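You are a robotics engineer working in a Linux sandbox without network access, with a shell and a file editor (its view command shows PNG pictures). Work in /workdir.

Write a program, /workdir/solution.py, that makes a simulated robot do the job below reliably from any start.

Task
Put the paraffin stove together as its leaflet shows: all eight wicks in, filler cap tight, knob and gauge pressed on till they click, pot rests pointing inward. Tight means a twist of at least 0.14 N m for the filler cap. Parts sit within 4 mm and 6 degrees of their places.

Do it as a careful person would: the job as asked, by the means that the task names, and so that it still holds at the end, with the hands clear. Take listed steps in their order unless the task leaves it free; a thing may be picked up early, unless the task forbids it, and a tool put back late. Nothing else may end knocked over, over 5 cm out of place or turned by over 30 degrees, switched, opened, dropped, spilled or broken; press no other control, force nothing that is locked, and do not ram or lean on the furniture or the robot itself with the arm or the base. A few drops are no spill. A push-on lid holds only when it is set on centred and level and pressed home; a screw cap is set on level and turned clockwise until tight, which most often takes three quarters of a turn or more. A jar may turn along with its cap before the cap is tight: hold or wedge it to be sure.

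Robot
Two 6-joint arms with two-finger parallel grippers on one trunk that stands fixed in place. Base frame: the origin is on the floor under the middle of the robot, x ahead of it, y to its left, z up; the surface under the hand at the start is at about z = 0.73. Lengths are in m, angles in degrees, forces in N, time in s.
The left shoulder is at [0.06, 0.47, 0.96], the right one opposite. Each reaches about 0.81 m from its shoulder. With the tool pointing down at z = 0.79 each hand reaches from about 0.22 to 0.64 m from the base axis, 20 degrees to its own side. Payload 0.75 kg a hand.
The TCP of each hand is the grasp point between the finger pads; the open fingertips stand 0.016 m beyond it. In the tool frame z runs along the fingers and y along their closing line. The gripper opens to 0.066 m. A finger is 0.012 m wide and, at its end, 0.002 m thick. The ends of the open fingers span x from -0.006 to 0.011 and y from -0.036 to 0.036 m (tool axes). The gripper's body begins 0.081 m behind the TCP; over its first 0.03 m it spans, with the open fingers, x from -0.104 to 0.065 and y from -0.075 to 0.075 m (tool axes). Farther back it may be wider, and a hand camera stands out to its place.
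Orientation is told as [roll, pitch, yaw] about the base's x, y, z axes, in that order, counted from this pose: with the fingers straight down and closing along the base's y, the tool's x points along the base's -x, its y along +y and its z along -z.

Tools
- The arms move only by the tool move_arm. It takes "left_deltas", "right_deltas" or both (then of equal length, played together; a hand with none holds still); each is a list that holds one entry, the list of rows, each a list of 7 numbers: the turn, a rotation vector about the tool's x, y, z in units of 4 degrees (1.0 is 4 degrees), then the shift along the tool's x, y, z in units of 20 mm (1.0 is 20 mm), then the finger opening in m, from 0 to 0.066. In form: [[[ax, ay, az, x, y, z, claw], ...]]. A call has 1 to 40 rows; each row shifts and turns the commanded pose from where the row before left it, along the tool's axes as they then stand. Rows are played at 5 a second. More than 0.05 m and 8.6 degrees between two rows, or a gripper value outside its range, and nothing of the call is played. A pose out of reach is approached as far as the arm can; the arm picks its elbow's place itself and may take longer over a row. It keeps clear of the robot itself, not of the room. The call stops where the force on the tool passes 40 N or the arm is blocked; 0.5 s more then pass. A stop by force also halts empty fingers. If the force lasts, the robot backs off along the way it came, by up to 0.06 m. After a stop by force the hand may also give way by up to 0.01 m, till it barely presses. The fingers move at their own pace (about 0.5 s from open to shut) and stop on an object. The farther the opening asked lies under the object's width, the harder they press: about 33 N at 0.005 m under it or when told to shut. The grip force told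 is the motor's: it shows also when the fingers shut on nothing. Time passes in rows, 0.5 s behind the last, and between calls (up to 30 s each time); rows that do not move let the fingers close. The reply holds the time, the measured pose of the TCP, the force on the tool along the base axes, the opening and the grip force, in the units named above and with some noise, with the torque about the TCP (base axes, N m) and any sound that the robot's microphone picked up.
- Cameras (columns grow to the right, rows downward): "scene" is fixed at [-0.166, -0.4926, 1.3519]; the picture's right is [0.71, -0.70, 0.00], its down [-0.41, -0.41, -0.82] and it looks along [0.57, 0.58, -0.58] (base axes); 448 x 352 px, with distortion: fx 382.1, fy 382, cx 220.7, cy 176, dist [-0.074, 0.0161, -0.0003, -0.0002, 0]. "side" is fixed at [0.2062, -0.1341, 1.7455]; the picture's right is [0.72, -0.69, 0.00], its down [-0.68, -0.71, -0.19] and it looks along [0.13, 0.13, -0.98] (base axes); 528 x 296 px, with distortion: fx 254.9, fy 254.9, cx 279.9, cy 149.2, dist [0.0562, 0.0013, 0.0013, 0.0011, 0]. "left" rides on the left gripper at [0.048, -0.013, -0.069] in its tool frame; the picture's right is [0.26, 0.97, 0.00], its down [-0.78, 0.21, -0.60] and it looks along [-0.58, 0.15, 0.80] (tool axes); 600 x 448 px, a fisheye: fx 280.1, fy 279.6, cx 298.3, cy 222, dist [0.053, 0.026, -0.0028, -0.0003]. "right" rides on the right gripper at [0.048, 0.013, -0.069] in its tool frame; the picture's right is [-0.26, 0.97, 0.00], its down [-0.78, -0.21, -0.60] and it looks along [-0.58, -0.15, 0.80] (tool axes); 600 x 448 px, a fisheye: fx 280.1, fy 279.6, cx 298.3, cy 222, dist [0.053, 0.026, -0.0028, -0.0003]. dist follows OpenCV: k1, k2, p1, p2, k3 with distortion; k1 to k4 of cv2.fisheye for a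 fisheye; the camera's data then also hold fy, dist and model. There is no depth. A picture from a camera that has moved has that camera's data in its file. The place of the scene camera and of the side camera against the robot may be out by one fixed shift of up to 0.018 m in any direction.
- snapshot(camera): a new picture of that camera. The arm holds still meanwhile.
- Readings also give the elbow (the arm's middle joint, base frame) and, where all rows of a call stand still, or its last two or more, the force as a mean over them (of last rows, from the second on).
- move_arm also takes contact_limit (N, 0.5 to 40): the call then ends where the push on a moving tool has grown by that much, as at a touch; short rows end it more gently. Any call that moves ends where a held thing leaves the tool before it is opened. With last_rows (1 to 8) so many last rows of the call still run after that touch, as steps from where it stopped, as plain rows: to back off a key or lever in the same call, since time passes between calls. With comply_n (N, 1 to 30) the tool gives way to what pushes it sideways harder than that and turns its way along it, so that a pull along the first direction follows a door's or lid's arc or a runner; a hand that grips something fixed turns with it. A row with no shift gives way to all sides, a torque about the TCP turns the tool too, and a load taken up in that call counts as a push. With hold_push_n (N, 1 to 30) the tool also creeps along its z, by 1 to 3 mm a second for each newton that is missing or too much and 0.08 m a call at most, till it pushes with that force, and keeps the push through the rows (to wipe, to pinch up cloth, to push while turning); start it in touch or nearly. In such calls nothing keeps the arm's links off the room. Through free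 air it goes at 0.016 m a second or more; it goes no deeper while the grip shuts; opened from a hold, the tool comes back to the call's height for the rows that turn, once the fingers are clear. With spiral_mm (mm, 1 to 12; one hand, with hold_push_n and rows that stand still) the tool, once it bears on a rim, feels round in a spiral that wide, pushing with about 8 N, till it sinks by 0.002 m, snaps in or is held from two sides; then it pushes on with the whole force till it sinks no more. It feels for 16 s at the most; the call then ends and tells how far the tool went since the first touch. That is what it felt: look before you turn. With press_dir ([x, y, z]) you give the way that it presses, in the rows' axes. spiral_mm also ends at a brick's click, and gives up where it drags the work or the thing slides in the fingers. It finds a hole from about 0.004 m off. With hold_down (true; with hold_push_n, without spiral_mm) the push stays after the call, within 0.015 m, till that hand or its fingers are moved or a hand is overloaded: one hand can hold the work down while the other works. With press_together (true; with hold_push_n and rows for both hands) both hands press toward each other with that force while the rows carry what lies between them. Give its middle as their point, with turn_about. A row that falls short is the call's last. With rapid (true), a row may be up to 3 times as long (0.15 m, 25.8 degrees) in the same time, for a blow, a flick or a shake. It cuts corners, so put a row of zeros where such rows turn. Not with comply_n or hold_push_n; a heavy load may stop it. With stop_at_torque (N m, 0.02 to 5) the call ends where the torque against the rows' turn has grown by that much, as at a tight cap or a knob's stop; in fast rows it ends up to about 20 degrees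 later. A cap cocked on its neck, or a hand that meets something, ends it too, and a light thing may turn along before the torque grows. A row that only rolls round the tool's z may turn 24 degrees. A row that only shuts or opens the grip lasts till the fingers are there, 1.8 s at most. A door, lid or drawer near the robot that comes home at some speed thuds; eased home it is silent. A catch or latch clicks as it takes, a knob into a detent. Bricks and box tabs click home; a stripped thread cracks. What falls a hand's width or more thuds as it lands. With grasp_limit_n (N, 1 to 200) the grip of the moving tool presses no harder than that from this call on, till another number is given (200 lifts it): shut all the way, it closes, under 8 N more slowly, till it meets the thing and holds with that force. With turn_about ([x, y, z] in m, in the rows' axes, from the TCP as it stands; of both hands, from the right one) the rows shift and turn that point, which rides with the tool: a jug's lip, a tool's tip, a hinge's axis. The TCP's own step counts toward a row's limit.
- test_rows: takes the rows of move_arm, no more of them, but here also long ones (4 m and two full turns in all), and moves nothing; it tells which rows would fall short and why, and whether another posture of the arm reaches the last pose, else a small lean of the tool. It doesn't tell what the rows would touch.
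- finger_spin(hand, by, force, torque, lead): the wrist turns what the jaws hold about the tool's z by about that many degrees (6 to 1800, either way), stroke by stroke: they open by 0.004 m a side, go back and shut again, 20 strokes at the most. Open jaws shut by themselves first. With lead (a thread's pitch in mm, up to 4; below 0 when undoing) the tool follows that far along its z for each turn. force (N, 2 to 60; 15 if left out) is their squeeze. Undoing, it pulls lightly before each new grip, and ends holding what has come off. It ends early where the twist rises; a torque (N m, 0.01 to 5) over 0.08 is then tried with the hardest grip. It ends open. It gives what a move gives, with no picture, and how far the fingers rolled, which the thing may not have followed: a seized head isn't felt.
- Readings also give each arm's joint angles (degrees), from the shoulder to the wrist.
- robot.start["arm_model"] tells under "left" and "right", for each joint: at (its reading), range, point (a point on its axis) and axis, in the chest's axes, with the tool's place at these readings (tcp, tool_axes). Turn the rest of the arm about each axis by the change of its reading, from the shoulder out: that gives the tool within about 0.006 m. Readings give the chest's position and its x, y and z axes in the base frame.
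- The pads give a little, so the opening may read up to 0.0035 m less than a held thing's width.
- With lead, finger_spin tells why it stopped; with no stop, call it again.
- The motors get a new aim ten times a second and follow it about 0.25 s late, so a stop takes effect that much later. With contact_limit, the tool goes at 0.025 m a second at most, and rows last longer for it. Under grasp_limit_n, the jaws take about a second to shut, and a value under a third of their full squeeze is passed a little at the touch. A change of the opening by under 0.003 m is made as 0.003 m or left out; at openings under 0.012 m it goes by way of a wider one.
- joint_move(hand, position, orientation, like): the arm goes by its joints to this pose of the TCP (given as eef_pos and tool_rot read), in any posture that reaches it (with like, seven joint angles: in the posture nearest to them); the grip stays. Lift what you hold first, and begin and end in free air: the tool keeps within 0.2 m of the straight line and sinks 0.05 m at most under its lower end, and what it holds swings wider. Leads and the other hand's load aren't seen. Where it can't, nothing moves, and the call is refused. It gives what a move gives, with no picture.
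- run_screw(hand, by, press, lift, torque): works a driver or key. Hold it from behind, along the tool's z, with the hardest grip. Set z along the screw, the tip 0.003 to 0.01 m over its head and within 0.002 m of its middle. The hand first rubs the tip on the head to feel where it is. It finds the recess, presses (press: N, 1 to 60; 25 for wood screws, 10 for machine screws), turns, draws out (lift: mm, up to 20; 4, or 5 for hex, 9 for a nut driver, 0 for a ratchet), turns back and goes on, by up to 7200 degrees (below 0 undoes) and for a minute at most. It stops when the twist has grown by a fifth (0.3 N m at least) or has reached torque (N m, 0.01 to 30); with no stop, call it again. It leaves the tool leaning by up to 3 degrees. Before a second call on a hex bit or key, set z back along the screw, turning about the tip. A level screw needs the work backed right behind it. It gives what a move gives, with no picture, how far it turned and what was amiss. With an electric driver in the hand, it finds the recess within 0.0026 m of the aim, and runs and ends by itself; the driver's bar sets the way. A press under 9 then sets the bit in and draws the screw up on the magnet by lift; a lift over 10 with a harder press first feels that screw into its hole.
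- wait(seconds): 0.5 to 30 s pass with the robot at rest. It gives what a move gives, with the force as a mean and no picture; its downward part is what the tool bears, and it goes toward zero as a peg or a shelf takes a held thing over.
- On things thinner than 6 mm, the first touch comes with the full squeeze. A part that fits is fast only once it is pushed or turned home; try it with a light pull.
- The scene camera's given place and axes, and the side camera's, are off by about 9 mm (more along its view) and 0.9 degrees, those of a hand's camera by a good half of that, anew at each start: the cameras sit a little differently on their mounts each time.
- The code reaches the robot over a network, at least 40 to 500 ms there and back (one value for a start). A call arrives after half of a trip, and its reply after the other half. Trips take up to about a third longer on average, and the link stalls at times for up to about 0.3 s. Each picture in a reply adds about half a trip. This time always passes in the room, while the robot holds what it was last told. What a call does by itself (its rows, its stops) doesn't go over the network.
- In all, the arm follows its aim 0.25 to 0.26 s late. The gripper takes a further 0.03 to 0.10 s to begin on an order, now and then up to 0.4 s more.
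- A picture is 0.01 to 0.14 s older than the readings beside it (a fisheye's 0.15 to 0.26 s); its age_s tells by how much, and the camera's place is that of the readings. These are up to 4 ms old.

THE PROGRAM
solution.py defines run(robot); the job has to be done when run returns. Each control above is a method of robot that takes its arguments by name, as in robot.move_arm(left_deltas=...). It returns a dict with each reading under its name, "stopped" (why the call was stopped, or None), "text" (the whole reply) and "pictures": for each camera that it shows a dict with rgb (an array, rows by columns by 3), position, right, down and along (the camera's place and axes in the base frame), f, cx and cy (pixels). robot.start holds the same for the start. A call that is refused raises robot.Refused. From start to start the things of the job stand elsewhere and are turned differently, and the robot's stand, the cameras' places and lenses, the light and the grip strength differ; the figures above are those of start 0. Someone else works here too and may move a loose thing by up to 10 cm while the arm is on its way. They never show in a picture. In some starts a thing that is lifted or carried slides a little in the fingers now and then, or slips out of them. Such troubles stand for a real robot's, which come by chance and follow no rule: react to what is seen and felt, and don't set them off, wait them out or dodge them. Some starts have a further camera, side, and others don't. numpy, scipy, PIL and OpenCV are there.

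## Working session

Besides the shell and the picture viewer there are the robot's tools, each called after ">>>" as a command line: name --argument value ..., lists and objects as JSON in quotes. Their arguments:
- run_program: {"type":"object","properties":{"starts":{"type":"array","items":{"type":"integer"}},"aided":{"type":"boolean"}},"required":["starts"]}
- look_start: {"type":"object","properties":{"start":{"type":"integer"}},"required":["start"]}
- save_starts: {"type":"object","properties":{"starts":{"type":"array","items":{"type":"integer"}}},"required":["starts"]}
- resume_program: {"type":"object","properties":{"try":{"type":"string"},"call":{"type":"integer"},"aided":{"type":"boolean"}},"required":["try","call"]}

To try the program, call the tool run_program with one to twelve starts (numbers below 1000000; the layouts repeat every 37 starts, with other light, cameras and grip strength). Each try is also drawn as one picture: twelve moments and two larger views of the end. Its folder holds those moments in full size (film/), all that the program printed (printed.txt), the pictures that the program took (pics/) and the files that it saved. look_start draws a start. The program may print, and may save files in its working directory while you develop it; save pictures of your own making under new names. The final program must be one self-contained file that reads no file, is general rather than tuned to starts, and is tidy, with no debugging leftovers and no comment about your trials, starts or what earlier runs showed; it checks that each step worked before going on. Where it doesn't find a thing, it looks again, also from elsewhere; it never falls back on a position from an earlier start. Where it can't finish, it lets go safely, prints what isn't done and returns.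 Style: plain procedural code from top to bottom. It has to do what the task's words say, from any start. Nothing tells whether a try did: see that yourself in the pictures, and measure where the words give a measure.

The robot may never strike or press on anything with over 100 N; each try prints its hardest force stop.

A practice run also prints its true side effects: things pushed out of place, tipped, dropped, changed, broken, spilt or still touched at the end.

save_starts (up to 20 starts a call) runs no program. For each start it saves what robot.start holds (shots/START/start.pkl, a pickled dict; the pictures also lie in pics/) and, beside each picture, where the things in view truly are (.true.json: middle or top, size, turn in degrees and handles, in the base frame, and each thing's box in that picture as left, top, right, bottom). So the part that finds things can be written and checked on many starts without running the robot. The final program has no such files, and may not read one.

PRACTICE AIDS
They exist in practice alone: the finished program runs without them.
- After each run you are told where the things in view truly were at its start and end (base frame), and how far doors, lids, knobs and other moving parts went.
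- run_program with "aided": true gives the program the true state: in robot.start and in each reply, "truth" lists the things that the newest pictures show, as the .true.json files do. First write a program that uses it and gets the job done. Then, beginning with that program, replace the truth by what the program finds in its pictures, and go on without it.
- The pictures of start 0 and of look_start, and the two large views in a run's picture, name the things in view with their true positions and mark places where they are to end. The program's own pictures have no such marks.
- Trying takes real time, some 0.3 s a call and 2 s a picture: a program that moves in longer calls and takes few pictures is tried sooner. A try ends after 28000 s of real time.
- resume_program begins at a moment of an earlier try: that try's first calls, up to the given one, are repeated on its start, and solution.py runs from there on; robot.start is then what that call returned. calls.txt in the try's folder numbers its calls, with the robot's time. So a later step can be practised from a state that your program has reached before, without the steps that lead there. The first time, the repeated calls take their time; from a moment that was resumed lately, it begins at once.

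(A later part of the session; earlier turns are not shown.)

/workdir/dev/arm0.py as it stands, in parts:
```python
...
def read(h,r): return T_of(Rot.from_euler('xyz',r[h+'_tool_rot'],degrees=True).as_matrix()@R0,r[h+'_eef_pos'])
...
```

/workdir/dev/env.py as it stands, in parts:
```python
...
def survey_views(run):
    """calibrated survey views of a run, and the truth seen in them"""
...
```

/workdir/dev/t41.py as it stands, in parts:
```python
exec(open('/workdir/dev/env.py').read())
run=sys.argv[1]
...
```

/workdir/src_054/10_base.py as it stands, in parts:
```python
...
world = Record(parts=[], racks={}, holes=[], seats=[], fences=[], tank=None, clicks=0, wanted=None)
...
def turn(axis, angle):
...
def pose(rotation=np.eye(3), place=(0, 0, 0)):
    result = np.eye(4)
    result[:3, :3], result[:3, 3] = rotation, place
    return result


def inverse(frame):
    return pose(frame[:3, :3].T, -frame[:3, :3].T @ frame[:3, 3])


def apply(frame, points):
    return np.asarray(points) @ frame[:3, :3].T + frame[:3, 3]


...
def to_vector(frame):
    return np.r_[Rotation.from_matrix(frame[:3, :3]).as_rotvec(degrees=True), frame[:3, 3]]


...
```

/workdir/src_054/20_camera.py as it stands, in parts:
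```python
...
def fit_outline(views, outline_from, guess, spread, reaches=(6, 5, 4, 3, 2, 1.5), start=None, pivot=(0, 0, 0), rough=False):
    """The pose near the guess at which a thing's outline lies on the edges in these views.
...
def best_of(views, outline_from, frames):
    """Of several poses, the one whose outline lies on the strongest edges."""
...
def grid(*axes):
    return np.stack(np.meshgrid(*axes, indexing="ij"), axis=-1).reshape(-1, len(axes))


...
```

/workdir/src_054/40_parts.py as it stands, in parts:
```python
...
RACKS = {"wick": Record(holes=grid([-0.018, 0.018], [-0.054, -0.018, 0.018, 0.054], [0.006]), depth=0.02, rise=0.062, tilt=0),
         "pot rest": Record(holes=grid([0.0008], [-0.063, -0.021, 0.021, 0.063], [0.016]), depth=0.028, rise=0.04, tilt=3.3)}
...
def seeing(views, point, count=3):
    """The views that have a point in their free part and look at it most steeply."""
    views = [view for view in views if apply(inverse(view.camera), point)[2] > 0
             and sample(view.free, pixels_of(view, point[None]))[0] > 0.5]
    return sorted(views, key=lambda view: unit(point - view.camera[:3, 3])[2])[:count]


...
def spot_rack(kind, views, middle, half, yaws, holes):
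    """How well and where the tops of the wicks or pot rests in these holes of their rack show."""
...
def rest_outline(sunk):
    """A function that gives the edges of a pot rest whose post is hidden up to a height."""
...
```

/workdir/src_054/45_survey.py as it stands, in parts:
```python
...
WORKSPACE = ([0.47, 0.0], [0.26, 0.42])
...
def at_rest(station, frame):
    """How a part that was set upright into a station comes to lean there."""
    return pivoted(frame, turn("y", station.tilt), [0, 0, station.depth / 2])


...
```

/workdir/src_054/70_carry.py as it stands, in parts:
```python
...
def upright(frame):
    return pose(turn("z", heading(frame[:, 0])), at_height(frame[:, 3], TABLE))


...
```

```bash
cd /workdir && cat src/90_job.py
```

```text
# ---------------------------------------------------------------- the job

def lay_out_seats():
    """The stations on the tank, in the leaflet's order."""
    def seat(kind, place, height, mouth, clear, play=0.0007, yaw=0.0, tilt=0.0):
        frame = world.tank @ pose(turn("z", yaw), at_height(place, height))
        return Record(kind=kind, pose=frame, depth=mouth - height, rise=clear - height, play=play, tilt=tilt, on_tank=True, misses=0)

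    middle = (0, 0)
    world.seats = ([seat("cap", NECK, 0.0645, NECK[2], NECK[2]), seat("gauge", GAUGE_SPINDLE, DECK, 0.068, 0.068),
                    seat("knob", KNOB_SPINDLE, DECK, 0.068, 0.068)]
                   + [seat("wick", tube, DECK, tube[2], 0.118) for tube in TUBES]
                   + [seat("inner sleeve", middle, PLATE, 0.1, 0.118, 0.002), seat("outer sleeve", middle, PLATE, 0.1, 0.167, 0.002),
                      seat("heat shield", middle, PLATE, RIM, 0.167, 0.002),
                      seat("flame spreader", middle, 0.157, 0.1663, 0.181, 0.002)]
                   + [seat("pot rest", socket, DECK, socket[2], socket[2] + 0.015, 0.001, heading(-socket), 0.8) for socket in SOCKETS])


def plan_screwing():
    """The cost of turning the filler cap, the hand for it and the bearing of its fingers midway through a stroke."""
    def cost(hand, bearing):
        return sum(strain(joints_for(hand, on_cap(bearing + swing, 0.07))) for swing in (-35, 0, 35))

    return min((cost(hand, heading(NECK) + flip) + flip / 180, hand, heading(NECK) + flip) for hand in HANDS for flip in (0, 180))


def on_cap(bearing, height):
    return world.tank @ hold_at(at_height(NECK, height), bearing, 0, 0).tool


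def twist(hand, bearing, height, swings, **options):
    return slide(hand, *[on_cap(bearing + swing, height) for swing in swings], free=False, **options)


def screw_cap(part):
    """Turns the cap in short strokes, for the burner's rim leaves no room for long ones; tells whether it got tight."""
    _, hand, bearing = plan_screwing()
    height, torque, torques = 0.076, 0.0, [0.0]
    travel(hand, backed(on_cap(bearing + 35, height), 0.045), 0.044)
    if not check_tank([snap(hand)]):
        raise Trouble("the tank is not where it was")
    close_in(hand, on_cap(bearing + 35, height + 0.001), 0.02)
    for _ in range(24):
        set_grip(hand, 0)
        if not 0.028 < arms[hand].width < 0.035:
            raise Trouble("the fingers missed the cap")
        reply = twist(hand, bearing, height, range(30, -36, -5), stop_at_torque=0.3)
        if reply["stopped"]:
            set_grip(hand, 0.041)
            twist(hand, bearing, height, [20])
            set_grip(hand, 0)
            for swing in range(15, -26, -4):
                torque = twist(hand, bearing, height, [swing])[hand + "_ft_torque"][2] - np.median(torques)
                if torque > 0.33:
                    break
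        else:
            torques.append(reply[hand + "_ft_torque"][2])
        set_grip(hand, 0.041)
        LOG("   twist", torque, torques[-1])  #dev
        if torque > 0.2:
            break
        height = max(height - 0.0008, 0.068)
        twist(hand, bearing, height + 0.001, [0, 35])
    anchor(hand)
    twist(hand, bearing, height, [0])
    slide(hand, backed(on_cap(bearing, height), 0.06), step=0.01)
    part.hole.pose = world.tank @ pose(place=at_height(NECK, 0.057))
    views = [snap(hand)]
    check_tank(views)
    return (check_seat(part, views) or inspect(hand, part)) and torque > 0.2


def free_for(part, holes):
    """The holes that can take a part; a pot rest's bar needs room in the rack, too."""
    holes = [hole for hole in holes if hole.kind == part.kind and all(other is part for other in occupants(hole))]
    return [hole for hole in holes if hole.on_tank or part.kind != "pot rest"
            or gaps(with_radius(apply(hole.pose, SPINE[8:]), 0.012), solids(part)).min() > 0]


def lying_spots(part, flat=True):
    """Free places to lay a fallen part again, flat or as it leans and turned any way; a pot rest may go on the empty wick rack."""
    skin, rows = corners_of(part.kind), np.concatenate([solids(part), world.fences])
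    side = pose(turn("x", np.copysign(90, part.pose[2, 1])) if flat else part.pose[:3, :3]) @ pose(place=-skin.mean(axis=0))
    side = shifted(side, z=-apply(side, skin)[:, 2].min())
    spots = sorted(world.spots[::5], key=lambda spot: length(spot - part.pose[:3, 3]))[:200]
    spots += [apply(world.racks["wick"], [0, 0, 0.026])] * 24 * (flat and part.kind == "pot rest")
    frames = [pose(turn("z", 105 * k), spot) @ side for k, spot in enumerate(spots)]
    return [on_table(frame) for frame in frames for points in [apply(frame, skin)]
            if (points[:, :2] > world.low).all() and gaps(with_radius(points + [0, 0, 0.009], 0.008), rows).min() > 0]


def standing_spots(part):
    """Free places to stand a part on the table: some that both hands reach, and some near it."""
    spots, room = free_spots(part, world.tank[None, :2, 3])
    reaches, cramped = [length(spots - SHOULDER[hand][:2]) for hand in HANDS], 3 * np.maximum(0.04 - room, 0)
    return (cheapest_apart(spots, np.max(reaches, axis=0) + cramped, 10)
            + cheapest_apart(spots, length(spots - part.pose[:2, 3]) + 0.7 * np.min(reaches, axis=0) + cramped, 12))


def relay_spots(part):
    """Free places on the table to change the hand or the hold."""
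    flat = lying_spots(part) if lying(part.pose) else []
    return flat if part.kind in RACKS else flat[:60] + standing_spots(part)


def next_way(part):
    """The way for a part to the free seat of its kind that is hardest to get to."""
    seats = free_for(part, world.seats)
    ways = plan_ways(part, seats)
    if max(way.cost for way in ways) > 11:
        ways = plan_ways(part, seats + free_for(part, world.holes) + relay_spots(part))[:len(seats)]
    if not any(way.goal is part.goal for way in ways):
        part.goal = max(ways, key=lambda way: (way.cost < np.inf, way.cost)).goal
    return next(way for way in ways if way.goal is part.goal)


def choose_top(part):
    """A sleeve is alike at both ends: of one that lies, takes that end for the top by which it is handier to stand it up."""
    first, cost = part.pose, next_way(part).cost
    part.pose = pivoted(first, turn("x", 180), [0, 0, height_of(part.kind) / 2])
    if next_way(part).cost > cost:
        part.pose = first


def difficulty(part):
    return next_way(part).cost + (plan_screwing()[0] if part.kind == "cap" else 0)


def make_room(part):
    """Where no hand can take a part to its seat: sets another part aside, shifts the tank, or makes do with less room."""
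    for other in sorted(loose_parts(), key=lambda other: length(other.pose[:3, 3] - part.pose[:3, 3])):
        if other is not part:
            other.held = True
            helps = difficulty(part) < np.inf
            other.held = False
            if helps and park(other, np.array([world.tank[:2, 3], part.pose[:2, 3]]), lambda: difficulty(part)):
                return
    if not shift_tank(lambda: difficulty(part)):
        if part.cramped:
            raise Trouble("no hand can take the %s to its place" % part.kind)
        part.cramped = True


def drag(part):
    """Takes a fallen pot rest wherever a hand gets at it and lays it down at a handier place."""
    def cost(hand, hold, station, margin):
        return best_stance(hand, part.kind, hold, station, rows, margin)[0]

    rows, stations = solids(part), lying_spots(part) + lying_spots(part, False)
    ways = [Record(cost=cost(hand, hold, station_of(part), False) + hold.cost + 3 * part.mishaps.count((hand, -number, False)),
                   hand=hand, hold=hold, number=-number) for hand in HANDS for number, hold in enumerate(rough_holds(part), 1)]
    for way in sorted([way for way in ways if way.cost < np.inf], key=lambda way: way.cost)[:12]:
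        costs = [cost(way.hand, way.hold, station, True) + 10 * length(apply(station.pose, SPINE[11])[:2] - SHOULDER[way.hand][:2])
                 + 3 * (1 - abs(station.pose[2, 1])) + 3 * (length(apply(station.pose - part.pose, SPINE)).max() < 0.05)
                 for station in stations]
        if min(costs, default=np.inf) < np.inf:
            way.goal = way.station = stations[np.argmin(costs)]
            if not hop(part, way):
                raise Trouble("the pot rest does not lie as it was laid")
            return
    raise Trouble("no hand gets at the fallen pot rest")


def fit_one(parts):
    """Does the next thing toward having one more of these parts fast in its seat, a fallen one last; tells whether it is."""
    part = min([part for part in parts if not part.fitted] or parts,
               key=lambda part: (part is not world.wanted) - 2 * (not lying(part.pose)) + length(part.pose[:3, 3] - SHOULDER["right"]))
    if part.kind == "cap" and plan_screwing()[0] == np.inf:
        make_room(part)
    elif part.kind == "cap" and part.fitted:
        part.fitted = screw_cap(part)
        return part.fitted
    elif not part.fitted:
        if lying(part.pose) and part.kind not in RACKS:
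            choose_top(part)
        way = next_way(part)
        if way.cost == np.inf and lying(part.pose) and part.kind == "pot rest":
            drag(part)
        elif way.cost == np.inf:
            make_room(part)
        else:
            part.fitted = hop(part, way) and way.station is way.goal
    return part.fitted and part.kind != "cap"


def resting_place(hand):
    """The handiest free station for a hand's load as it is held; a slender part needs a hole to stay upright."""
    part = arms[hand].load
    stations = [on_table(part.pose if lying(part.pose) else upright(part.pose))] * (part.hole is None) + relay_spots(part)
    if part.kind in RACKS:
        stations += free_for(part, world.holes + world.seats) + standing_spots(part)
    return min(stations, key=lambda station: best_stance(hand, part.kind, as_held(hand), station, solids(), False)[0]
               + 3 * station.on_tank + 20 * station.misses + 35 * (part.kind in RACKS and not station.depth))


def clear_hand(hand):
    """After a mishap: puts back what a hand still holds and takes the hand out of the way."""
    arm = arms[hand]
    anchor(hand)
    part = arm.load
    if part and gripping(hand):
        slide(hand, shifted(tool_now(hand), z=0.02), free=False)
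        if resting_place(hand).on_tank:
            go_home(hand)
            find_tank(look_round(45, [OTHER[hand]]))
        put(hand, resting_place(hand))
    elif part:
        part.held, part.fallen, arm.load = False, True, None
    if tool_now(hand)[2, 3] < 0.97:
        set_grip(hand, max(arm.grip, arm.width + 0.009))
        slide(hand, backed(tool_now(hand), 0.03), free=False)
    go_home(hand)


def find_tank(views):
    if not check_tank(seeing(views, apply(world.tank, [0, 0, RIM]), 6)):
        match, frame = spot_tank(views, *WORKSPACE, heading(world.tank[:, 0]) + np.arange(-45, 46, 3))
        LOG("again: tank %.2f" % match, to_vector(inverse(world.tank) @ frame)[2:5] * [1, 1e3, 1e3])  #dev
        if match < 0.2:
            raise Trouble("the tank is not in sight")
        move_tank(frame)
        check_tank(seeing(views, apply(frame, [0, 0, RIM]), 6))


def find_racks(views):
    """Looks for a rack where none of the parts in it shows at its place any more."""
    for kind, rack in world.racks.items():
        parts = [part for part in world.parts if part.kind == kind and part.hole and not part.hole.on_tank and not part.fallen]
        if parts and 2 * sum(check_part(part, seeing(views, top_of(kind, part.pose))) for part in parts) < len(parts):
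            swing, holes = 30 * (len(parts) > 1), np.array([part.hole.place for part in parts])
            match, frame = spot_rack(kind, views, rack[:3, 3], 0.12, heading(rack[:, 0]) + np.arange(-swing, swing + 1, 3), holes)
            LOG("again: %s %.2f" % (kind, match), to_vector(inverse(rack) @ frame)[2:5] * [1, 1e3, 1e3])  #dev
            if match > 0.35:
                move_rack(kind, frame)


def possible(part, frame):
    """Whether a part can be at a pose: neither sunk into the table nor where another of its kind is."""
    skin = apply(frame, corners_of(part.kind))
    others = [apply(other.pose, corners_of(part.kind)) for other in world.parts if other.kind == part.kind and other is not part]
    return skin[:, 2].min() > TABLE - 0.008 and all(np.median(length(skin[:, None] - other).min(axis=1)) > 0.01 for other in others)


def find_slender(part, views):
    """Looks for a wick or pot rest where it was, in the free holes, and for a pot rest also lying about."""
    holes = free_for(part, world.holes + world.seats)
    guesses = [(part.hole, part.pose)] + [(hole, at_rest(hole, hole.pose)) for hole in holes if hole is not part.hole]
    if part.kind == "pot rest":
        part.fallen = True
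        guesses += [(None, frame) for frame in [part.pose] + spot_fallen(part, views)]
    fits = [fit_standing(part, hole, seeing(views, top_of(part.kind, frame), 5), frame) for hole, frame in guesses]
    fits = [fit for fit, (hole, _) in zip(fits, guesses) if fit and (hole or fit.count > 150) and possible(part, fit.pose)]
    if fits:
        part.pose = max(fits, key=lambda fit: fit.share).pose
        near = [hole for hole in holes if length(apply(part.pose - hole.pose, [0, 0, hole.depth])[:2]) < 0.007 and not lying(part.pose)]
        part.hole = max(near, key=lambda hole: hole.pose[:3, 0] @ part.pose[:3, 0], default=None)
        LOG("again:", part.kind, part.pose[:3, 3], part.pose[:3, 2], part.hole is not None)  #dev


def fit_best(part, views, guesses, least):
    """Puts a loose part at the best fit near these poses; tells whether one was good enough."""
    fits = [fit_standing(part, None, seeing(views, top_of(part.kind, frame), 5), frame) for frame in guesses if frame is not None]
    fits = [fit for fit in fits if fit and fit.share > least]
    if fits:
        part.pose = max(fits, key=lambda fit: fit.share).pose
        LOG("again:", part.kind, part.pose[:3, 3], part.pose[:3, 2], [round(fit.share, 2) for fit in fits])  #dev
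    return bool(fits)


def find_round(part, views):
    """Looks for a round part where it was and then all over; for the wanted one also farther off, and for a sleeve on its side."""
    if part.hole and check_part(part, seeing(views, top_of(part.kind, part.pose))):
        return
    part.hole, wanted = None, part is world.wanted
    for area in [(part.pose[:3, 3], 0.13), WORKSPACE] + [TABLE_TOP] * wanted:
        views = views + (look_aside() if area is TABLE_TOP else [])
        if fit_best(part, views, [spot_round(part.kind, views, *area)], 0.5):
            return
        if wanted and SHAPES[part.kind].hollow:
            part.fallen = True
            if fit_best(part, views, spot_tipped(part.kind, views, *area), 0.58):
                return
    LOG("again:", part.kind, None)  #dev


def find_again(views):
    """Notes anew where the tank, the racks and the parts that are not yet fitted stand."""
    find_tank(views)
    find_racks(views)
    for part in world.parts:
        if part is world.wanted and part.kind in RACKS and not part.fitted:
            find_slender(part, views)
            if lying(part.pose):
                find_slender(part, views + views_round("right" if part.pose[1, 3] < 0 else "left", part))
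        if not part.fitted and part.kind not in RACKS:
            find_round(part, views)


def persist(step, *arguments):
    """Repeats a step until it tells that it is done; after a mishap the hands are cleared and all is looked for again."""
    mishaps, upset = 0, False
    for _ in range(30):
        try:
            if upset:
                for hand in HANDS:
                    clear_hand(hand)
                find_again(look_round([0, 90, -90, 45][(mishaps - 1) % 4]))
            upset = False
            for hand in HANDS:
                anchor(hand)
            if step(*arguments):
                return
        except (Trouble, ValueError) as trouble:
            LOG("TROUBLE", trouble, "" if isinstance(trouble, Trouble) else traceback.format_exc())  #dev
            CHECKPOINT("trouble")  #dev
            mishaps, upset = mishaps + 1, True
            if mishaps > 7:
                raise
            print("Trying again: %s." % trouble)
    raise Trouble("a step keeps failing")


def survey():
    """Calibrates the arms and finds all the parts, looking again from elsewhere where that fails."""
    for roll in (0, 90, -90):
        try:
            views = calibrate(roll)
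            with suppress(Trouble):
                return find_parts(views)
            LOG("TROUBLE second look")  #dev
            return find_parts(look_round(roll or 45))
        except (Trouble, ValueError) as trouble:
            LOG("TROUBLE", trouble)  #dev
            print("Looking again: %s." % trouble)
    raise Trouble("the stove's parts were not all found")


def assemble():
    survey()
    lay_out_seats()
    CHECKPOINT("surveyed")  #dev
    persist(bring_tank)
    for seat in world.seats:
        CHECKPOINT(seat.kind)  #dev
        persist(fit_one, [part for part in world.parts if part.kind == seat.kind])


def run(robot):
    """Does the job, leaves the hands empty and clear, and tells what is not done."""
    set_up_arms(robot)
    try:
        assemble()
    except (Trouble, ValueError) as trouble:
        print("Gave up: %s." % trouble)
    for hand in HANDS * 3:
        try:
            clear_hand(hand)
        except (Trouble, ValueError) as trouble:
            print("While clearing the hands: %s." % trouble)
    undone = [part.kind for part in world.parts if not part.fitted] if world.parts else ["all parts"]
    print("Not fitted: %s." % ", ".join(undone) if undone else "The stove is put together.")
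```

```bash
cd /workdir && cat src/70_carry.py
```

```text
# ---------------------------------------------------------------- measuring parts and the tank

def hides(part, view, points):
    """Which points a part hides from a view, with a little to spare."""
    back = inverse(view.tool @ arms[view.hand].held if part.held else part.pose)
    points, eye = apply(back, points), apply(back, view.camera[:3, 3])
    if part.kind == "pot rest":
        return through_box(points, eye, *POST + [[-0.002], [0.002]]) | through_box(points, eye, *BAR + [[-0.002], [0.002]])
    shape = SHAPES[part.kind]
    return behind(points, eye, shape.radius + 0.001, -0.002, shape.height + 0.001, (shape.radius - 0.004) * shape.hollow)


def in_sight(outline_from, frame, *own):
    """The outline of a thing at about this pose without what other parts and the burner hide."""
    def visible_from(eye, view):
        outline = outline_from(eye, view)
        points = apply(frame, outline[:, :3])
        hidden = behind(apply(inverse(world.tank), points), apply(inverse(world.tank), view.camera[:3, 3]), 0.063, 0.085, 0.09)
        for part in world.parts:
            if not any(part is other for other in own) and (not part.held or arms[view.hand].load is part):
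                hidden |= hides(part, view, points)
        return outline[~hidden]

    return visible_from


def outline_for(part, frame, sunk=0.0):
    def outline_from(eye, view):
        outline = (rest_outline(sunk) if part.kind == "pot rest" else round_outline(part.kind, lying(frame)))(eye, view)
        return outline[outline[:, 2] >= sunk - 1e-6]

    return in_sight(outline_from, frame, part)


def stove_outline(eye, view):
    """The edges of the tank and of the larger parts that are on it, in the tank's frame."""
    edges = [in_sight(tank_outline, world.tank)(eye, view)]
    for part in world.parts:
        if part.fitted and part.kind not in RACKS:
            place = apply(inverse(world.tank), part.pose[:3, 3])
            outline = outline_for(part, world.tank @ pose(place=place), 0.01 * SHAPES[part.kind].hollow)(eye - place, view)
            edges.append(outline + np.pad(place, (0, 9)))
    return np.concatenate(edges)


def upright(frame):
    return pose(turn("z", heading(frame[:, 0])), at_height(frame[:, 3], TABLE))


def occupants(hole):
    """The parts that stand in a hole or were just lifted out of it, whichever way they face."""
    return [part for part in world.parts if part.hole and part.kind == hole.kind and length((part.hole.pose - hole.pose)[:3, 3]) < 0.01]


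def move_along(holes, change):
    """Notes that these holes have moved, with what stands in them."""
    for hole in holes:
        hole.pose = change @ hole.pose
        for part in world.parts:
            if part.hole is hole and not part.held:
                part.pose = change @ part.pose


def move_tank(frame):
    move_along(world.seats, frame @ inverse(world.tank))
    world.tank = frame


def move_rack(kind, frame):
    move_along([hole for hole in world.holes if hole.kind == kind], frame @ inverse(world.racks[kind]))
    world.racks[kind] = frame


def check_tank(views, pivot=(0, 0, 0)):
    """Refines the tank's pose from views; tells whether it was seen about where it should be, or turned about a pivot."""
    spread = [0.01, 0.01, 1.5, 0.003, 0.003, 0.0003]
    fit = fit_outline(views, stove_outline, world.tank, spread)
    if fit.share < 0.65:
        steps = np.arange(-0.012, 0.0121, 0.002)
        start = best_of(views, stove_outline, [shifted(pivoted(world.tank, turn("z", yaw), pivot), x, y)
                                               for yaw, x, y in grid(np.arange(-12, 13, 2), steps, steps)])
        other = fit_outline(views, stove_outline, start, spread)
        fit = other if other.count > 1.15 * fit.count + 5 else fit
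    LOG("   tank %.2f/%d" % (fit.share, fit.count), to_vector(inverse(world.tank) @ fit.pose)[2:] * [1, 1e3, 1e3, 1e3])  #dev
    SHOW(views[-1], fit.pose, stove_outline, "tank")  #dev
    if not any(fit.share >= share and fit.count >= count for share, count in ((0.75, 12), (0.5, 25), (0.37, 80))):
        return False
    move_tank(upright(fit.pose))
    return True


def fit_part(part, hole, views, guess, spread, pivot, starts):
    """The best fit of a part's outline, in a hole or in none, from several first poses; None where it is not seen."""
    outline_from = outline_for(part, guess, hole.depth + 0.002 if hole and height_of(part.kind) > 0.03 else 0.0)
    tag = "load" if part.held else "seat" if hole and hole.on_tank else "part"  #dev
    firsts = [(best_of(views, outline_from, starts), (4, 3, 2, 2)), (guess, (6, 4, 3, 2, 2)), (guess, (14, 10, 8, 6, 4, 3, 2, 2))]
    fit = max((fit_outline(views, outline_from, guess, spread, reaches, start, pivot, True) for start, reaches in firsts),
              key=lambda fit: fit.count * fit.share - 200 * length(apply(fit.pose - guess, pivot)))
    LOG("   %s %s %.2f/%d" % (tag, part.kind, fit.share, fit.count), to_vector(inverse(guess) @ fit.pose) * [1, 1, 1, 1e3, 1e3, 1e3], TRUTH(part.kind, fit.pose))  #dev
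    SHOW(views[-1], fit.pose, outline_from, tag)  #dev
    least_share, least_count = (0.42, 50) if part.kind == "pot rest" else (0.5, 8)
    return fit if fit.share > least_share and fit.count > least_count else None


def fit_standing(part, hole, views, guess):
    """The fit of a part that stands or lies at about this pose; None where it is not seen."""
    tilt = 1.5 if hole else 0.01
    spread = [tilt, tilt, 4 if part.kind == "pot rest" else 0.01, 0.003, 0.003, 0.0002 if hole else 0.0004]
    steps = np.arange(-0.012, 0.0121, 0.001)
    starts = [shifted(guess, x, y) for x, y in grid(steps, steps)]
    if part.fallen and not hole and len(views) > 2:
        spread = [5, 5, 5 if part.kind == "pot rest" else 0.01, 0.005, 0.005, 0.005]
        starts += [shifted(pivoted(guess, turn("x", a) @ turn("y", b), (0, 0, height_of(part.kind))), x, y, 0.001 * np.hypot(a, b))
                   for a, b, x, y in grid(*[range(-12, 13, 4)] * 2, *[steps[::3]] * 2)]
    return fit_part(part, hole, views, guess, spread, (0, 0, hole.depth if hole else 0), starts) if views else None


def check_part(part, views):
    """Refines a standing part's pose from views; tells whether it was seen about where it should be."""
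    hole = part.hole
    if views and hole and hole.on_tank:
        check_tank(views)
        return check_seat(part, views) is not None
    fit = fit_standing(part, hole, views, part.pose)
    if fit and hole:
        taken = [other for other in world.holes if other.kind == part.kind and occupants(other)]
        move_along(taken, shifted(np.eye(4), *apply(fit.pose - part.pose, [0, 0, hole.depth])[:2]))
    if fit:
        part.pose = fit.pose
    return fit is not None


def check_seat(part, views):
    """Measures a part that is in a seat; tells whether it sits right, and None where it is not seen."""
    seat = part.hole
    guess = at_rest(seat, seat.pose if part.kind == "pot rest" else spun_like(part.kind, seat.pose, part.pose))
    spread = [2, 2, 4 if part.kind == "pot rest" else 0.01, seat.play, seat.play, 0.004]
    starts = [shifted(guess, z=high) for high in np.arange(0, seat.depth + 0.003, 0.001)]
    fit = fit_part(part, seat, views, guess, spread, (0, 0, seat.depth), starts)
    miss = fit and to_vector(inverse(guess) @ fit.pose)
    if not fit or miss[5] < -0.004 or (part.kind == "pot rest" and length(miss[3:5]) > 0.006):
        return None
    part.pose = fit.pose
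    return length(miss[:2]) < 4 and abs(miss[2]) < 5 and length(miss[3:5]) < 0.0035 and miss[5] < 0.003


def top_of(kind, frame):
    return apply(frame, [0, 0, height_of(kind) - 0.01])


def views_round(hand, part):
    """Pictures of a part from several sides."""
    views = []
    for way in ((-60, 70, 15), (0, 0, 0), (60, -70, 15)):
        tool = viewing_pose(hand, top_of(part.kind, part.pose), 0.19, *way)
        if tool is not None and clearance(hand, joints_for(hand, tool), OPEN, solids()) > 0.01:
            travel(hand, tool, OPEN)
            views.append(snap(hand))
    return views


def inspect(hand, part):
    """Looks at a part in its seat from several sides; tells whether it sits right, and None where it is not seen."""
    views = views_round(hand, part)
    return check_seat(part, views) if views and check_tank(views) else None


def watching_pose(hand):
    """The pose from which a hand's camera tells best where the foot of the other hand's pot rest is."""
    holder, heights = OTHER[hand], np.linspace(0, BAR[1, 2], 16)
    post = apply(tool_now(holder) @ arms[holder].held, grid([0], [0], heights))
    screens, obstacles = (np.concatenate([solids(), arm_solids(holder, spare)]) for spare in (0, 0.035))
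    options = []
    for way in grid([0.18, 0.24, 0.31, 0.4], [0], range(-60, 61, 20), [15, 30, 45]):
        tool = viewing_pose(hand, post[8], *way)
        if tool is not None and clearance(hand, joints_for(hand, tool), OPEN, obstacles) > 0.015:
            rays = (tool @ arms[hand].mount)[:3, 3] - post
            samples = post[:, None] + np.arange(0.025, 0.18, 0.006)[:, None] * unit(rays)[:, None]
            seen = heights[gaps(np.pad(samples, [(0, 0), (0, 0), (0, 1)]), screens).min(axis=(1, 2)) > 0.003]
            terms = np.c_[np.ones(len(seen)), seen]
            doubt = np.sqrt(np.linalg.inv(terms.T @ terms + np.diag([1e-3, 1e-5]))[0, 0]) * length(rays[8])
            options.append((doubt / abs(unit(rays[8]) @ tool_now(holder)[:3, 1]), tool))
    if not options:
        raise Trouble("the %s hand gets no view of the pot rest" % hand)
    LOG("   watch", len(options), "%.2f" % min(o[0] for o in options))  #dev
    return min(options, key=lambda each: each[0])[1]


def watch(hand):
    """A picture of the other hand's load, with that hand blotted out."""
    view, holder = snap(hand), arms[OTHER[hand]]
    spheres = arm_spheres(OTHER[hand], holder.joints, holder.width, False)
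    return blotted(view, under_fingers(view, tool_now(OTHER[hand]), holder.width) | under_spheres(view, spheres[spheres[:, 3] > 0]))


def check_load(hand, views, watched):
    """Refines how the load sits in the fingers; tells whether it was seen.

    It goes by what stays the same in the hand's own views, and by those of the other hand.
    """
    arm = arms[hand]
    view = Record(**{**vars(views[-1]), "shades": [view.shades[0] for view in views]})
    pinch, guess = apply(inverse(arm.held), PINCH), view.tool @ arm.held
    drops, spread = np.arange(-0.003, 0.0121, 0.001), [3, 3, 2, 0.0005, 0.0005, 0.0015]
    if arm.load.kind == "wick":
        drops, spread[5] = [0], 0.0002
    if arm.load.kind == "pot rest":
        closing = np.abs(arm.held[1, :3]) > 0.7
        drops, spread = np.arange(-0.004, 0.021, 0.001), np.r_[np.where(closing, 3, 0.03), np.where(closing, 0.00005, 0.0015)]
    starts = [shifted(pivoted(view.tool, turn("y", angle), PINCH) @ arm.held, z=-drop)
              for angle, drop in grid(np.arange(-24, 25, 0.5), drops)]
    fit = fit_part(arm.load, None, [view] + watched, guess, spread, pinch, starts)
    if fit:
        arm.held = inverse(view.tool) @ fit.pose
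    return fit is not None


# ---------------------------------------------------------------- picking up and setting down

# Where to try for a hole, in steps of a lattice; a load is less sure across the fingers' closing line than along it.
PECKS = np.array(sorted(((x + y / 2, 0.87 * y) for x, y in grid(range(-6, 7), range(-3, 4))),
                        key=lambda spot: np.hypot(0.6 * spot[0], spot[1])))


def on_table(frame):
    return Record(pose=frame, depth=0.0, rise=0.01, tilt=0, play=0.005, on_tank=False, misses=0)


def station_of(part):
    station = Record(**{**vars(part.hole), "pose": part.pose}) if part.hole else on_table(part.pose)
    station.rise += 0.035 * (lying(part.pose) or (part.kind == "pot rest" and not part.hole))
    return station


def spun_like(kind, frame, other):
    """A part's pose turned about its own axis to face like another pose; a pot rest turns by quarters."""
    angle = heading((inverse(frame) @ other)[:, 0])
    return frame @ pose(turn("z", angle - wrap(angle, 90) * (kind == "pot rest")))


def close_in(hand, tool, last):
    """Brings the open fingers to a pose; they are lined up before the last stretch."""
    slide(hand, backed(tool, last + 0.015), backed(tool, last), step=0.008)
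    settle(hand, backed(tool, last), [PINCH], 0.002)
    slide(hand, tool, step=0.008, free=False)


def gripping(hand):
    """Whether the fingers stand as far apart as the hold on their load asks."""
    arm = arms[hand]
    return max(arm.hold.width - 0.005, 0.0006) < arm.width < arm.hold.width + 0.003


def as_held(hand):
    return Record(tool=inverse(arms[hand].held), opening=arms[hand].hold.opening)


def stance_at(hand, kind, hold, station, rows):
    """How to turn a part at a station for a hold, with room to spare if that can be had."""
    for margin in (True, False):
        stance = best_stance(hand, kind, hold, station, rows, margin)[1]
        if stance is not None:
            return stance
    raise Trouble("the %s hand does not get at the %s's place" % (hand, kind))


def pick(part, hand, hold):
    """Looks at a part from close by, grips it and lifts it clear of its station."""
    arm = arms[hand]
    views = views_round(hand, part) if part.kind == "pot rest" or part.fallen else []
    if views and not check_part(part, views):
        raise Trouble("the %s is not where it was" % part.kind)
    stance = stance_at(hand, part.kind, hold, station_of(part), solids(part))
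    travel(hand, backed(stance @ hold.tool, 0.045), hold.opening)
    if not check_part(part, views + [snap(hand)]):
        raise Trouble("the %s is not where it was" % part.kind)
    part.pose = spun_like(part.kind, part.pose, stance)
    tool = part.pose @ hold.tool
    close_in(hand, tool, 0.02)
    miss = to_vector(inverse(tool_now(hand)) @ tool)
    LOG("   at grasp", miss * [1, 1, 1, 1e3, 1e3, 1e3])  #dev
    if length(miss[3:]) > 0.008:
        raise Trouble("the fingers did not get to the %s" % part.kind)
    arm.hold, arm.held = hold, from_vector(miss * [0, 1, 0, 1, 0, 1]) @ inverse(hold.tool)
    set_grip(hand, 0)
    LOG("   width %.4f" % arm.width)  #dev
    if not gripping(hand):
        raise Trouble("the fingers missed the %s" % part.kind)
    part.held, part.fitted, arm.load = True, False, part
    slide(hand, shifted(tool_now(hand), z=station_of(part).rise + 0.015), step=0.01)
    LOG("   lifted, width %.4f" % arm.width)  #dev


def line_up(hand, station, stance):
    """Looks at the load over a station, a slender one against several backgrounds; returns the tool's pose at the seat."""
    arm = arms[hand]
    above, views = shifted(stance @ inverse(arm.held), z=station.rise + 0.01), []
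    asides = [shifted(above, *0.015 * turn("z", bearing)[:2, 0], 0.008) for bearing in (0, 180, 90, 270, 45, 225, 135, 315)]
    asides = [tool for tool in asides if arm.load.kind in RACKS and joints_for(hand, tool) is not None
              and clearance(hand, joints_for(hand, tool), arm.width, solids(), True) > 0.005]
    for tool in asides[:2] + [above]:
        slide(hand, tool)
        views.append(snap(hand))
    watched = [watch(OTHER[hand])] if arm.load.kind == "pot rest" and station.depth else []
    if not (check_load(hand, views if len(views) > 2 else views[-1:], watched) or gripping(hand)):
        raise Trouble("the %s is not in the hand" % arm.load.kind)
    seen = not station.on_tank or check_tank(views + watched) or (watched and check_tank(watched))
    if not seen and arm.load.kind not in ("outer sleeve", "heat shield"):
        travel(hand, backed(above, 0.07))
        if not check_tank([snap(hand)]):
            raise Trouble("the tank is not where it was")
        travel(hand, above, last=0.015)
    return spun_like(arm.load.kind, station.pose, stance) @ inverse(arm.held)


def lower_load(hand, tool, station):
    """Lowers the load in small steps along the upright through a pose till it is there or bears on something.

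    No joint turns back meanwhile, so that their friction stays the same. Returns how high the load stays.
    """
    arm = arms[hand]
    foot, mouth = arm.held[:3, 3], station.depth
    slide(hand, shifted(tool, z=mouth + 0.012), shifted(tool, z=mouth + 0.006), step=0.005, free=False)
    miss, forces, firm = apply(tool_now(hand) - tool, foot), [arm.force[2]], 7 if arm.load.kind == "pot rest" else 4.5
    for step in range(50):
        high, deep = miss[2], miss[2] < mouth - 0.008 or not mouth
        askew = step < 10 and high > mouth + 0.001 and length(miss[:2]) > 0.5 * station.play
        drop = min(0.004, high) if deep else 0.0005 if askew else 0.0015
        weights = 1 / np.array([0.001 if deep else 0.0003] * 2 + [0.001, 0.6, 0.6, 2])
        moves = joint_moves(hand, foot)
        way = np.sign(np.linalg.solve(moves, [0, 0, -1, 0, 0, 0]))
        wanted = np.r_[-miss[:2], -drop, to_vector(tool @ inverse(tool_now(hand)))[:3]]
        creep(hand, way * nnls(weights[:, None] * moves * way, weights * wanted)[0])
        miss = apply(tool_now(hand) - tool, foot)
        LOG("      step", miss * 1000, arm.force)  #dev
        if miss[2] < 0.001 or (high - miss[2] < drop / 2 and arm.force[2] > np.median(forces[:6]) + firm):
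            break
        forces.append(arm.force[2])
    LOG("   lowered in %d" % step, miss * 1000, "mouth %.1f" % (mouth * 1000), arm.force)  #dev
    return miss[2]


def find_way_in(hand, station, stance):
    """Tries for the hole where it is seen and then round about; tells whether the load went in."""
    arm = arms[hand]
    enough = min(station.depth / 2, 0.012) + 0.008 * (arm.load.kind == "pot rest")
    for tries in (3, 11, 23):
        tool, touches = line_up(hand, station, stance), []
        for peck in PECKS[:tries] @ turn("z", heading(tool[:, 1]) - 90)[:2, :2].T:
            touches.append(lower_load(hand, shifted(tool, *1.6 * station.play * peck), station) - station.depth)
            if not station.depth or touches[-1] < -enough:
                return True
            slide(hand, shifted(tool_now(hand), z=0.005 - min(touches[-1], 0)), free=False)
            if touches[-1] < -0.008:
                break
        arm.held = arm.held @ pose(place=(0, 0, -np.clip(np.median(touches), -0.003, 0.008)))
        slide(hand, shifted(tool_now(hand), z=station.rise - station.depth + 0.01))
    return False


def press_on(hand, clicks):
    """Presses the load ever harder until one more click is heard."""
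    for force in (8, 14, 20, 25, 30, 34, 37, 37):
        if world.clicks > clicks or press(hand, force)["stopped"]:
            break
        LOG("   press", force, arms[hand].force, in_tank(hand))  #dev
    for force in (5, 0):
        press(hand, force)


def let_go(hand, station):
    arm = arms[hand]
    part = arm.load
    set_grip(hand, arm.hold.opening)
    part.pose = at_rest(station, spun_like(part.kind, station.pose, tool_now(hand) @ arm.held))
    part.hole, part.held, part.fallen, arm.load = station if station.depth else None, False, lying(part.pose), None
    slide(hand, backed(tool_now(hand), 0.045), step=0.01)


def put(hand, station):
    """Sets the load into a station; tells whether it is seen, or heard, to sit right there."""
    arm = arms[hand]
    part, clicks = arm.load, world.clicks
    snaps = station.on_tank and part.kind in ("gauge", "knob")
    station.misses += 1
    stance = stance_at(hand, part.kind, as_held(hand), station, solids())
    travel(hand, shifted(stance @ inverse(arm.held), z=station.rise + 0.015), last=0.015)
    if part.kind == "pot rest" and station.depth:
        travel(OTHER[hand], watching_pose(OTHER[hand]), OPEN)
    if not find_way_in(hand, station, stance):
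        raise Trouble("the %s does not go in" % part.kind)
    station.misses -= 1
    if snaps:
        press_on(hand, clicks)
    let_go(hand, station)
    views = views_round(hand, part) if part.kind == "pot rest" else [snap(hand)]
    if not station.on_tank:
        return check_part(part, views)
    check_tank(views)
    seated = check_seat(part, views)
    if snaps:
        return world.clicks > clicks
    if not seated:
        seated = inspect(hand, part)
    if seated is None:
        raise Trouble("the %s is not seen in its seat" % part.kind)
    return seated


def hop(part, way):
    """Takes a part over the first stretch of its way; tells whether it sits right there."""
    LOG("hop", part.kind, way.hand, "cost %.1f" % way.cost, apply(way.hold.tool, PINCH), "lean %.0f" % np.degrees(np.arccos(-way.hold.tool[2, 2])), "from", part.pose[:2, 3], "to", way.station.pose[:2, 3], "goal", way.goal.pose[:2, 3])  #dev
    part.mishaps.append((way.hand, way.number, station_of(part).on_tank))
    world.wanted = part
    pick(part, way.hand, way.hold)
    part.mishaps[-1] = way.hand, way.number, way.station.on_tank
    right = put(way.hand, way.station)
    if right:
        part.mishaps.pop()
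    return right
```

```bash
cd /workdir && ls runs | wc -l && ls -d runs/0[45]*start* | awk -F/ '{print $2}' | tr '\n' ' '; ls runs/054_start92; cat src/50_motion.py | sed -n 1,110p
```

```text
207
040_start13 041_start13 041_start25 041_start26 041_start27 041_start29 041_start30 041_start31 041_start32 041_start33 041_start34 041_start35 041_start9 042_start13 042_start2 042_start25 042_start26 042_start27 042_start29 042_start30 042_start33 042_start35 042_start36 042_start5 042_start9 043_start100 043_start101 043_start102 043_start103 043_start104 043_start105 043_start13 043_start25 043_start26 043_start29 043_start33 043_start9 044_start1000 044_start1001 044_start1002 044_start1003 044_start37 044_start38 044_start39 044_start40 044_start41 044_start42 044_start43 044_start44 045_start45 045_start46 045_start47 045_start48 045_start49 045_start50 045_start51 045_start52 045_start53 045_start54 045_start55 045_start76 046_start52 047_start48 048_start56 048_start57 048_start58 048_start59 048_start60 048_start61 048_start62 048_start63 048_start64 048_start65 048_start66 048_start67 049_start0 050_start68 050_start69 050_start70 050_start71 050_start72 050_start73 050_start74 050_start75 050_start77 050_start78 050_start79 050_start80 051_start1004 051_start1005 051_start1006 051_start1007 051_start1008 051_start1009 051_start1010 051_start1011 052_start1012 052_start1013 052_start1014 052_start1015 052_start1016 052_start1017 052_start111 052_start113 052_start118 052_start124 052_start144 052_start148 053_start1017 054_start81 054_start82 054_start83 054_start84 054_start85 054_start86 054_start87 054_start88 054_start89 054_start90 054_start91 054_start92 calls.txt
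ck
film
film.png
log.txt
pics
printed.txt
show
solution.py
states.pkl
texts.txt
views


# ---------------------------------------------------------------- keeping clear
# A solid is an upright block with rounded corners, or a ring; a hand and its load are sets of spheres.

FINGER_SECTIONS = np.array([[-81, -26, 26, 8, 30], [-48, -24, 28, 6, 26], [-25, -16, 17, 4, 20], [0, -7, 11.7, 1.5, 9],
                            [15.8, -1.6, 8.9, 0, 2.7]])
FINGER_POINTS = np.array([[x, out, z] for z in (15.8, 12, 8, 4, 0, -5, -10, -15, -20, -26, -33, -40, -48, -57, -66)
                          for section in [[np.interp(z, FINGER_SECTIONS[:, 0], column) for column in FINGER_SECTIONS.T[1:]]]
                          for x in np.linspace(*section[:2], 4) for out in section[2:]])
BODY = np.array(grid([-17, 17], np.linspace(-68, 68, 9), [-88, -104], [9]).tolist() + [[0, y, -96, 16] for y in range(-60, 61, 24)]
                + [[-45, 0, -112, 32], [-76, -8, -112, 30], [-76, 8, -112, 30], [44, 0, -100, 22]]
                + [[0, 0, z, 42] for z in (-140, -170, -200)]) / 1000


def solid(frame, low, high, radius=0.0, half=(0, 0), middle=(0, 0, 0), wall=1.0):
    x, y, z = apply(frame, middle)
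    return [x, y, np.radians(heading(frame[:, 0])), *half, radius, wall, z + low, z + high]


def tank_solids(tank):
    """The tank with its burner, filler neck, sockets and spindles."""
    if tank is None:
        return []
    return ([solid(tank, 0, DECK, 0.045, (0.057, 0.057)), solid(tank, 0, PLATE, 0.0646),
             solid(tank, 0, RIM, 0.0646, wall=0.004), solid(tank, 0, 0.1, 0.0405), solid(tank, -0.02, 0, 0.0115, middle=NECK)]
            + [solid(tank, -0.04, 0, 0, (0.0085, 0.0085), socket) for socket in SOCKETS]
            + [solid(tank, -0.02, 0, 0.004, middle=spindle) for spindle in (KNOB_SPINDLE, GAUGE_SPINDLE)])


def rack_solids():
    """The bases of the two racks, and the pot rests' sleeves on theirs."""
    if not world.racks:
        return []
    wicks, rests = world.racks["wick"], world.racks["pot rest"]
    return [solid(wicks, 0, 0.026, 0, (0.036, 0.072)), solid(rests, 0, 0.016, 0, (0.05, 0.082), (0.027, 0, 0)),
            solid(rests, 0, 0.044, 0, (0.009, 0.072))]


def part_solids(kind, frame):
    """A part that stands or lies at a pose."""
    if kind == "pot rest" and lying(frame):
        return [solid(frame, -0.005, 0.005, 0.005, middle=point) for point in SPINE]
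    if kind == "pot rest":
        return ([solid(frame, -0.023, 0.023, 0, (0.0055, 0.0045), (0, 0, z)) for z in (0.023, 0.069, 0.115)]
                + [solid(frame, -0.006, 0.006, 0, (0.0275, 0.005), (0.0225, 0, 0.143))])
    shape = SHAPES[kind]
    if lying(frame):
        level = pose(turn("z", heading(frame[:, 2])), apply(frame, [0, 0, shape.height / 2]))
        half = apply(inverse(level) @ frame, corners_of(kind)).max(axis=0)
        return [solid(level, -half[2], half[2], 0, half[:2])]
    if kind == "flame spreader":
        return [solid(frame, 0, shape.height, shape.radius), solid(frame, 0, 0.026, 0.0065)]
    return [solid(frame, 0, shape.height, shape.radius, wall=0.0025 if shape.hollow else 1.0)]


def solids(*left_out, tank=None):
    """The robot's own slab and all that stands on the table, but for these parts and a side fence that they have strayed to."""
    feet = np.array([[*part.pose[:3, 3], 0.03] for part in left_out]).reshape(-1, 4)
    rows = [fence for k, fence in enumerate(world.fences) if k == 0 or gaps(feet, [fence]).min(initial=1) > 0]
    rows += [solid(pose(), 0, 0.84, 0, (0.18, 0.65))] + rack_solids() + tank_solids(world.tank if tank is None else tank)
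    for part in world.parts:
        if not part.held and not any(part is other for other in left_out):
            rows += part_solids(part.kind, part.pose)
    return np.array(rows)


def gaps(spheres, rows):
    """How far each sphere is from each solid."""
    x, y, yaw, half_x, half_y, radius, wall, low, high = np.asarray(rows).T
    local = (spheres[..., :1] - x + 1j * (spheres[..., 1:2] - y)) * np.exp(-1j * yaw)
    across, along = np.abs(local.real) - half_x, np.abs(local.imag) - half_y
    flat = np.hypot(np.maximum(across, 0), np.maximum(along, 0)) + np.minimum(np.maximum(across, along), 0) - radius
    flat, up = np.maximum(flat, -flat - wall), np.maximum(low - spheres[..., 2:3], spheres[..., 2:3] - high)
    return np.hypot(np.maximum(flat, 0), np.maximum(up, 0)) + np.minimum(np.maximum(flat, up), 0) - spheres[..., 3:]


def with_radius(points, radius=0.0):
    return np.c_[points, np.full(len(points), radius)]


def corners_of(kind):
    """Points on a part's skin, in its own frame."""
    if kind == "pot rest":
        return np.concatenate([grid([-0.005, 0.005], [-0.005, 0.005], np.linspace(0, 0.148, 12)),
                               grid(np.linspace(0.01, 0.05, 4), [-0.005, 0.005], [0.138, 0.148])])
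    shape = SHAPES[kind]
    return np.concatenate([arc([0, 0, z], shape.radius, "any", int(6 + 400 * shape.radius))[:, :3]
                           for z in np.linspace(0, shape.height, 2 + int(shape.height / 0.025))])


def arm_spheres(hand, joints, opening, loaded):
    """The fingers, the gripper, its camera and the forearm at these joint angles, and the load if that is asked for."""
    arm = arms[hand]
    tool, points, _ = linkage(hand, joints + arm.offset)
    tool = shifted(tool, *arm.shift)
    fingers = np.concatenate([on_finger(FINGER_POINTS, opening, side) for side in (-1, 1)])
    spheres = np.concatenate([with_radius(fingers), BODY, [[0.05, 0.013 * SIDE[hand], -0.078, 0.024]]])
    spheres[:, :3] = apply(tool, spheres[:, :3])
    load = apply(tool @ arm.held, corners_of(arm.load.kind)) if loaded and arm.load else np.zeros((0, 3))
    return np.concatenate([spheres, with_radius(np.linspace(spheres[-2, :3], points[2], 7), 0.042), with_radius(load)])


def arm_solids(hand, spare):
    """An arm and its load as they stand, with some room to spare."""
    arm, tool = arms[hand], tool_now(hand)
    spheres = np.concatenate([arm_spheres(hand, arm.joints, arm.width, False), with_radius([backed(tool, 0.04)[:3, 3]], 0.03)])
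    rows = [solid(pose(place=place), -radius, radius, radius) for *place, radius in spheres if radius > 0.015]
    rows += part_solids(arm.load.kind, tool @ arm.held) if arm.load else []
    return np.array(rows) + np.multiply([0, 0, 0, 0, 0, 1, 0, -1, 1], spare)
```

```bash
cd /workdir && cat > dev/t42.py <<'EOF'
exec(open('/workdir/dev/env.py').read())
def placed(frame, outline):
    return np.hstack([apply(frame, outline[:, :3]), (outline[:, 3:9].reshape(-1, 3) @ frame[:3, :3].T).reshape(-1, 6), outline[:, 9:]])
def rack_outline(eye, view):
    rack = RACKS["pot rest"]
    return np.concatenate([placed(frame, rest_outline(rack.depth + 0.002)(apply(inverse(frame), eye), view))
                           for place in rack.holes for frame in [at_rest(rack, pose(place=place))]])
def variants(rack, views):
    views, steps = seeing(views, apply(rack, [0.03, 0, 0.12]), 6), np.arange(-0.012, 0.0121, 0.003)
    fits = []
    for yaw, x in ((0, 0), (180, 0.062)):
        for y in (0, -0.042, 0.042):
            way = rack @ pose(turn("z", yaw), (x, y, 0))
            start = best_of(views, rack_outline, [way @ pose(turn("z", a), (b, c, 0)) for a, b, c in grid(np.arange(-9, 10, 1.5), steps, steps)])
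            fits.append(fit_outline(views, rack_outline, start, [0.5, 0.5, 2, 0.003, 0.003, 0.0005], (5, 4, 3, 2, 2), rough=True))
    return fits
for run in sys.argv[1:]:
    try: V=survey_views(run)
    except Exception as e: print(run,'skip',repr(e)[:50]); continue
    w=world.old
    m,rack=spot_rack('pot rest',V,*WORKSPACE,range(0,180,3),RACKS['pot rest'].holes)
    t=time.time(); fits=variants(rack,V); t=time.time()-t
    c=np.array([f.count for f in fits]); k=c.argmax()
    old=w['racks']['pot rest']
    d=to_vector(inverse(old)@upright(fits[k].pose))
    print(run,'m %.2f'%m,c,'k',k,'share %.2f'%fits[k].share,'ratio %.2f'%(np.sort(c)[-2]/c[k]),'vs old',d[2:5]*[1,1e3,1e3],'%.1fs'%t,flush=True)
EOF
python3 dev/t42.py 054_start92 054_start81 054_start82 054_start83
```

```text
054_start92 m 0.29 [1637 1387 1280 1058  865  834] k 0 share 0.66 ratio 0.85 vs old [ -5.84  -4.02 -40.35] 12.0s
054_start81 m 0.56 [1946 1596 1553 1034  893  915] k 0 share 0.78 ratio 0.82 vs old [ 0.19  1.89 -0.31] 12.0s
054_start82 m 0.60 [1815 1603 1403 1144 1036  886] k 0 share 0.71 ratio 0.88 vs old [-1.55  2.95  0.53] 11.0s
054_start83 m 0.65 [2088 1677 1679 1301 1005 1058] k 0 share 0.73 ratio 0.80 vs old [ 1.28  1.35 -0.44] 11.9s
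```

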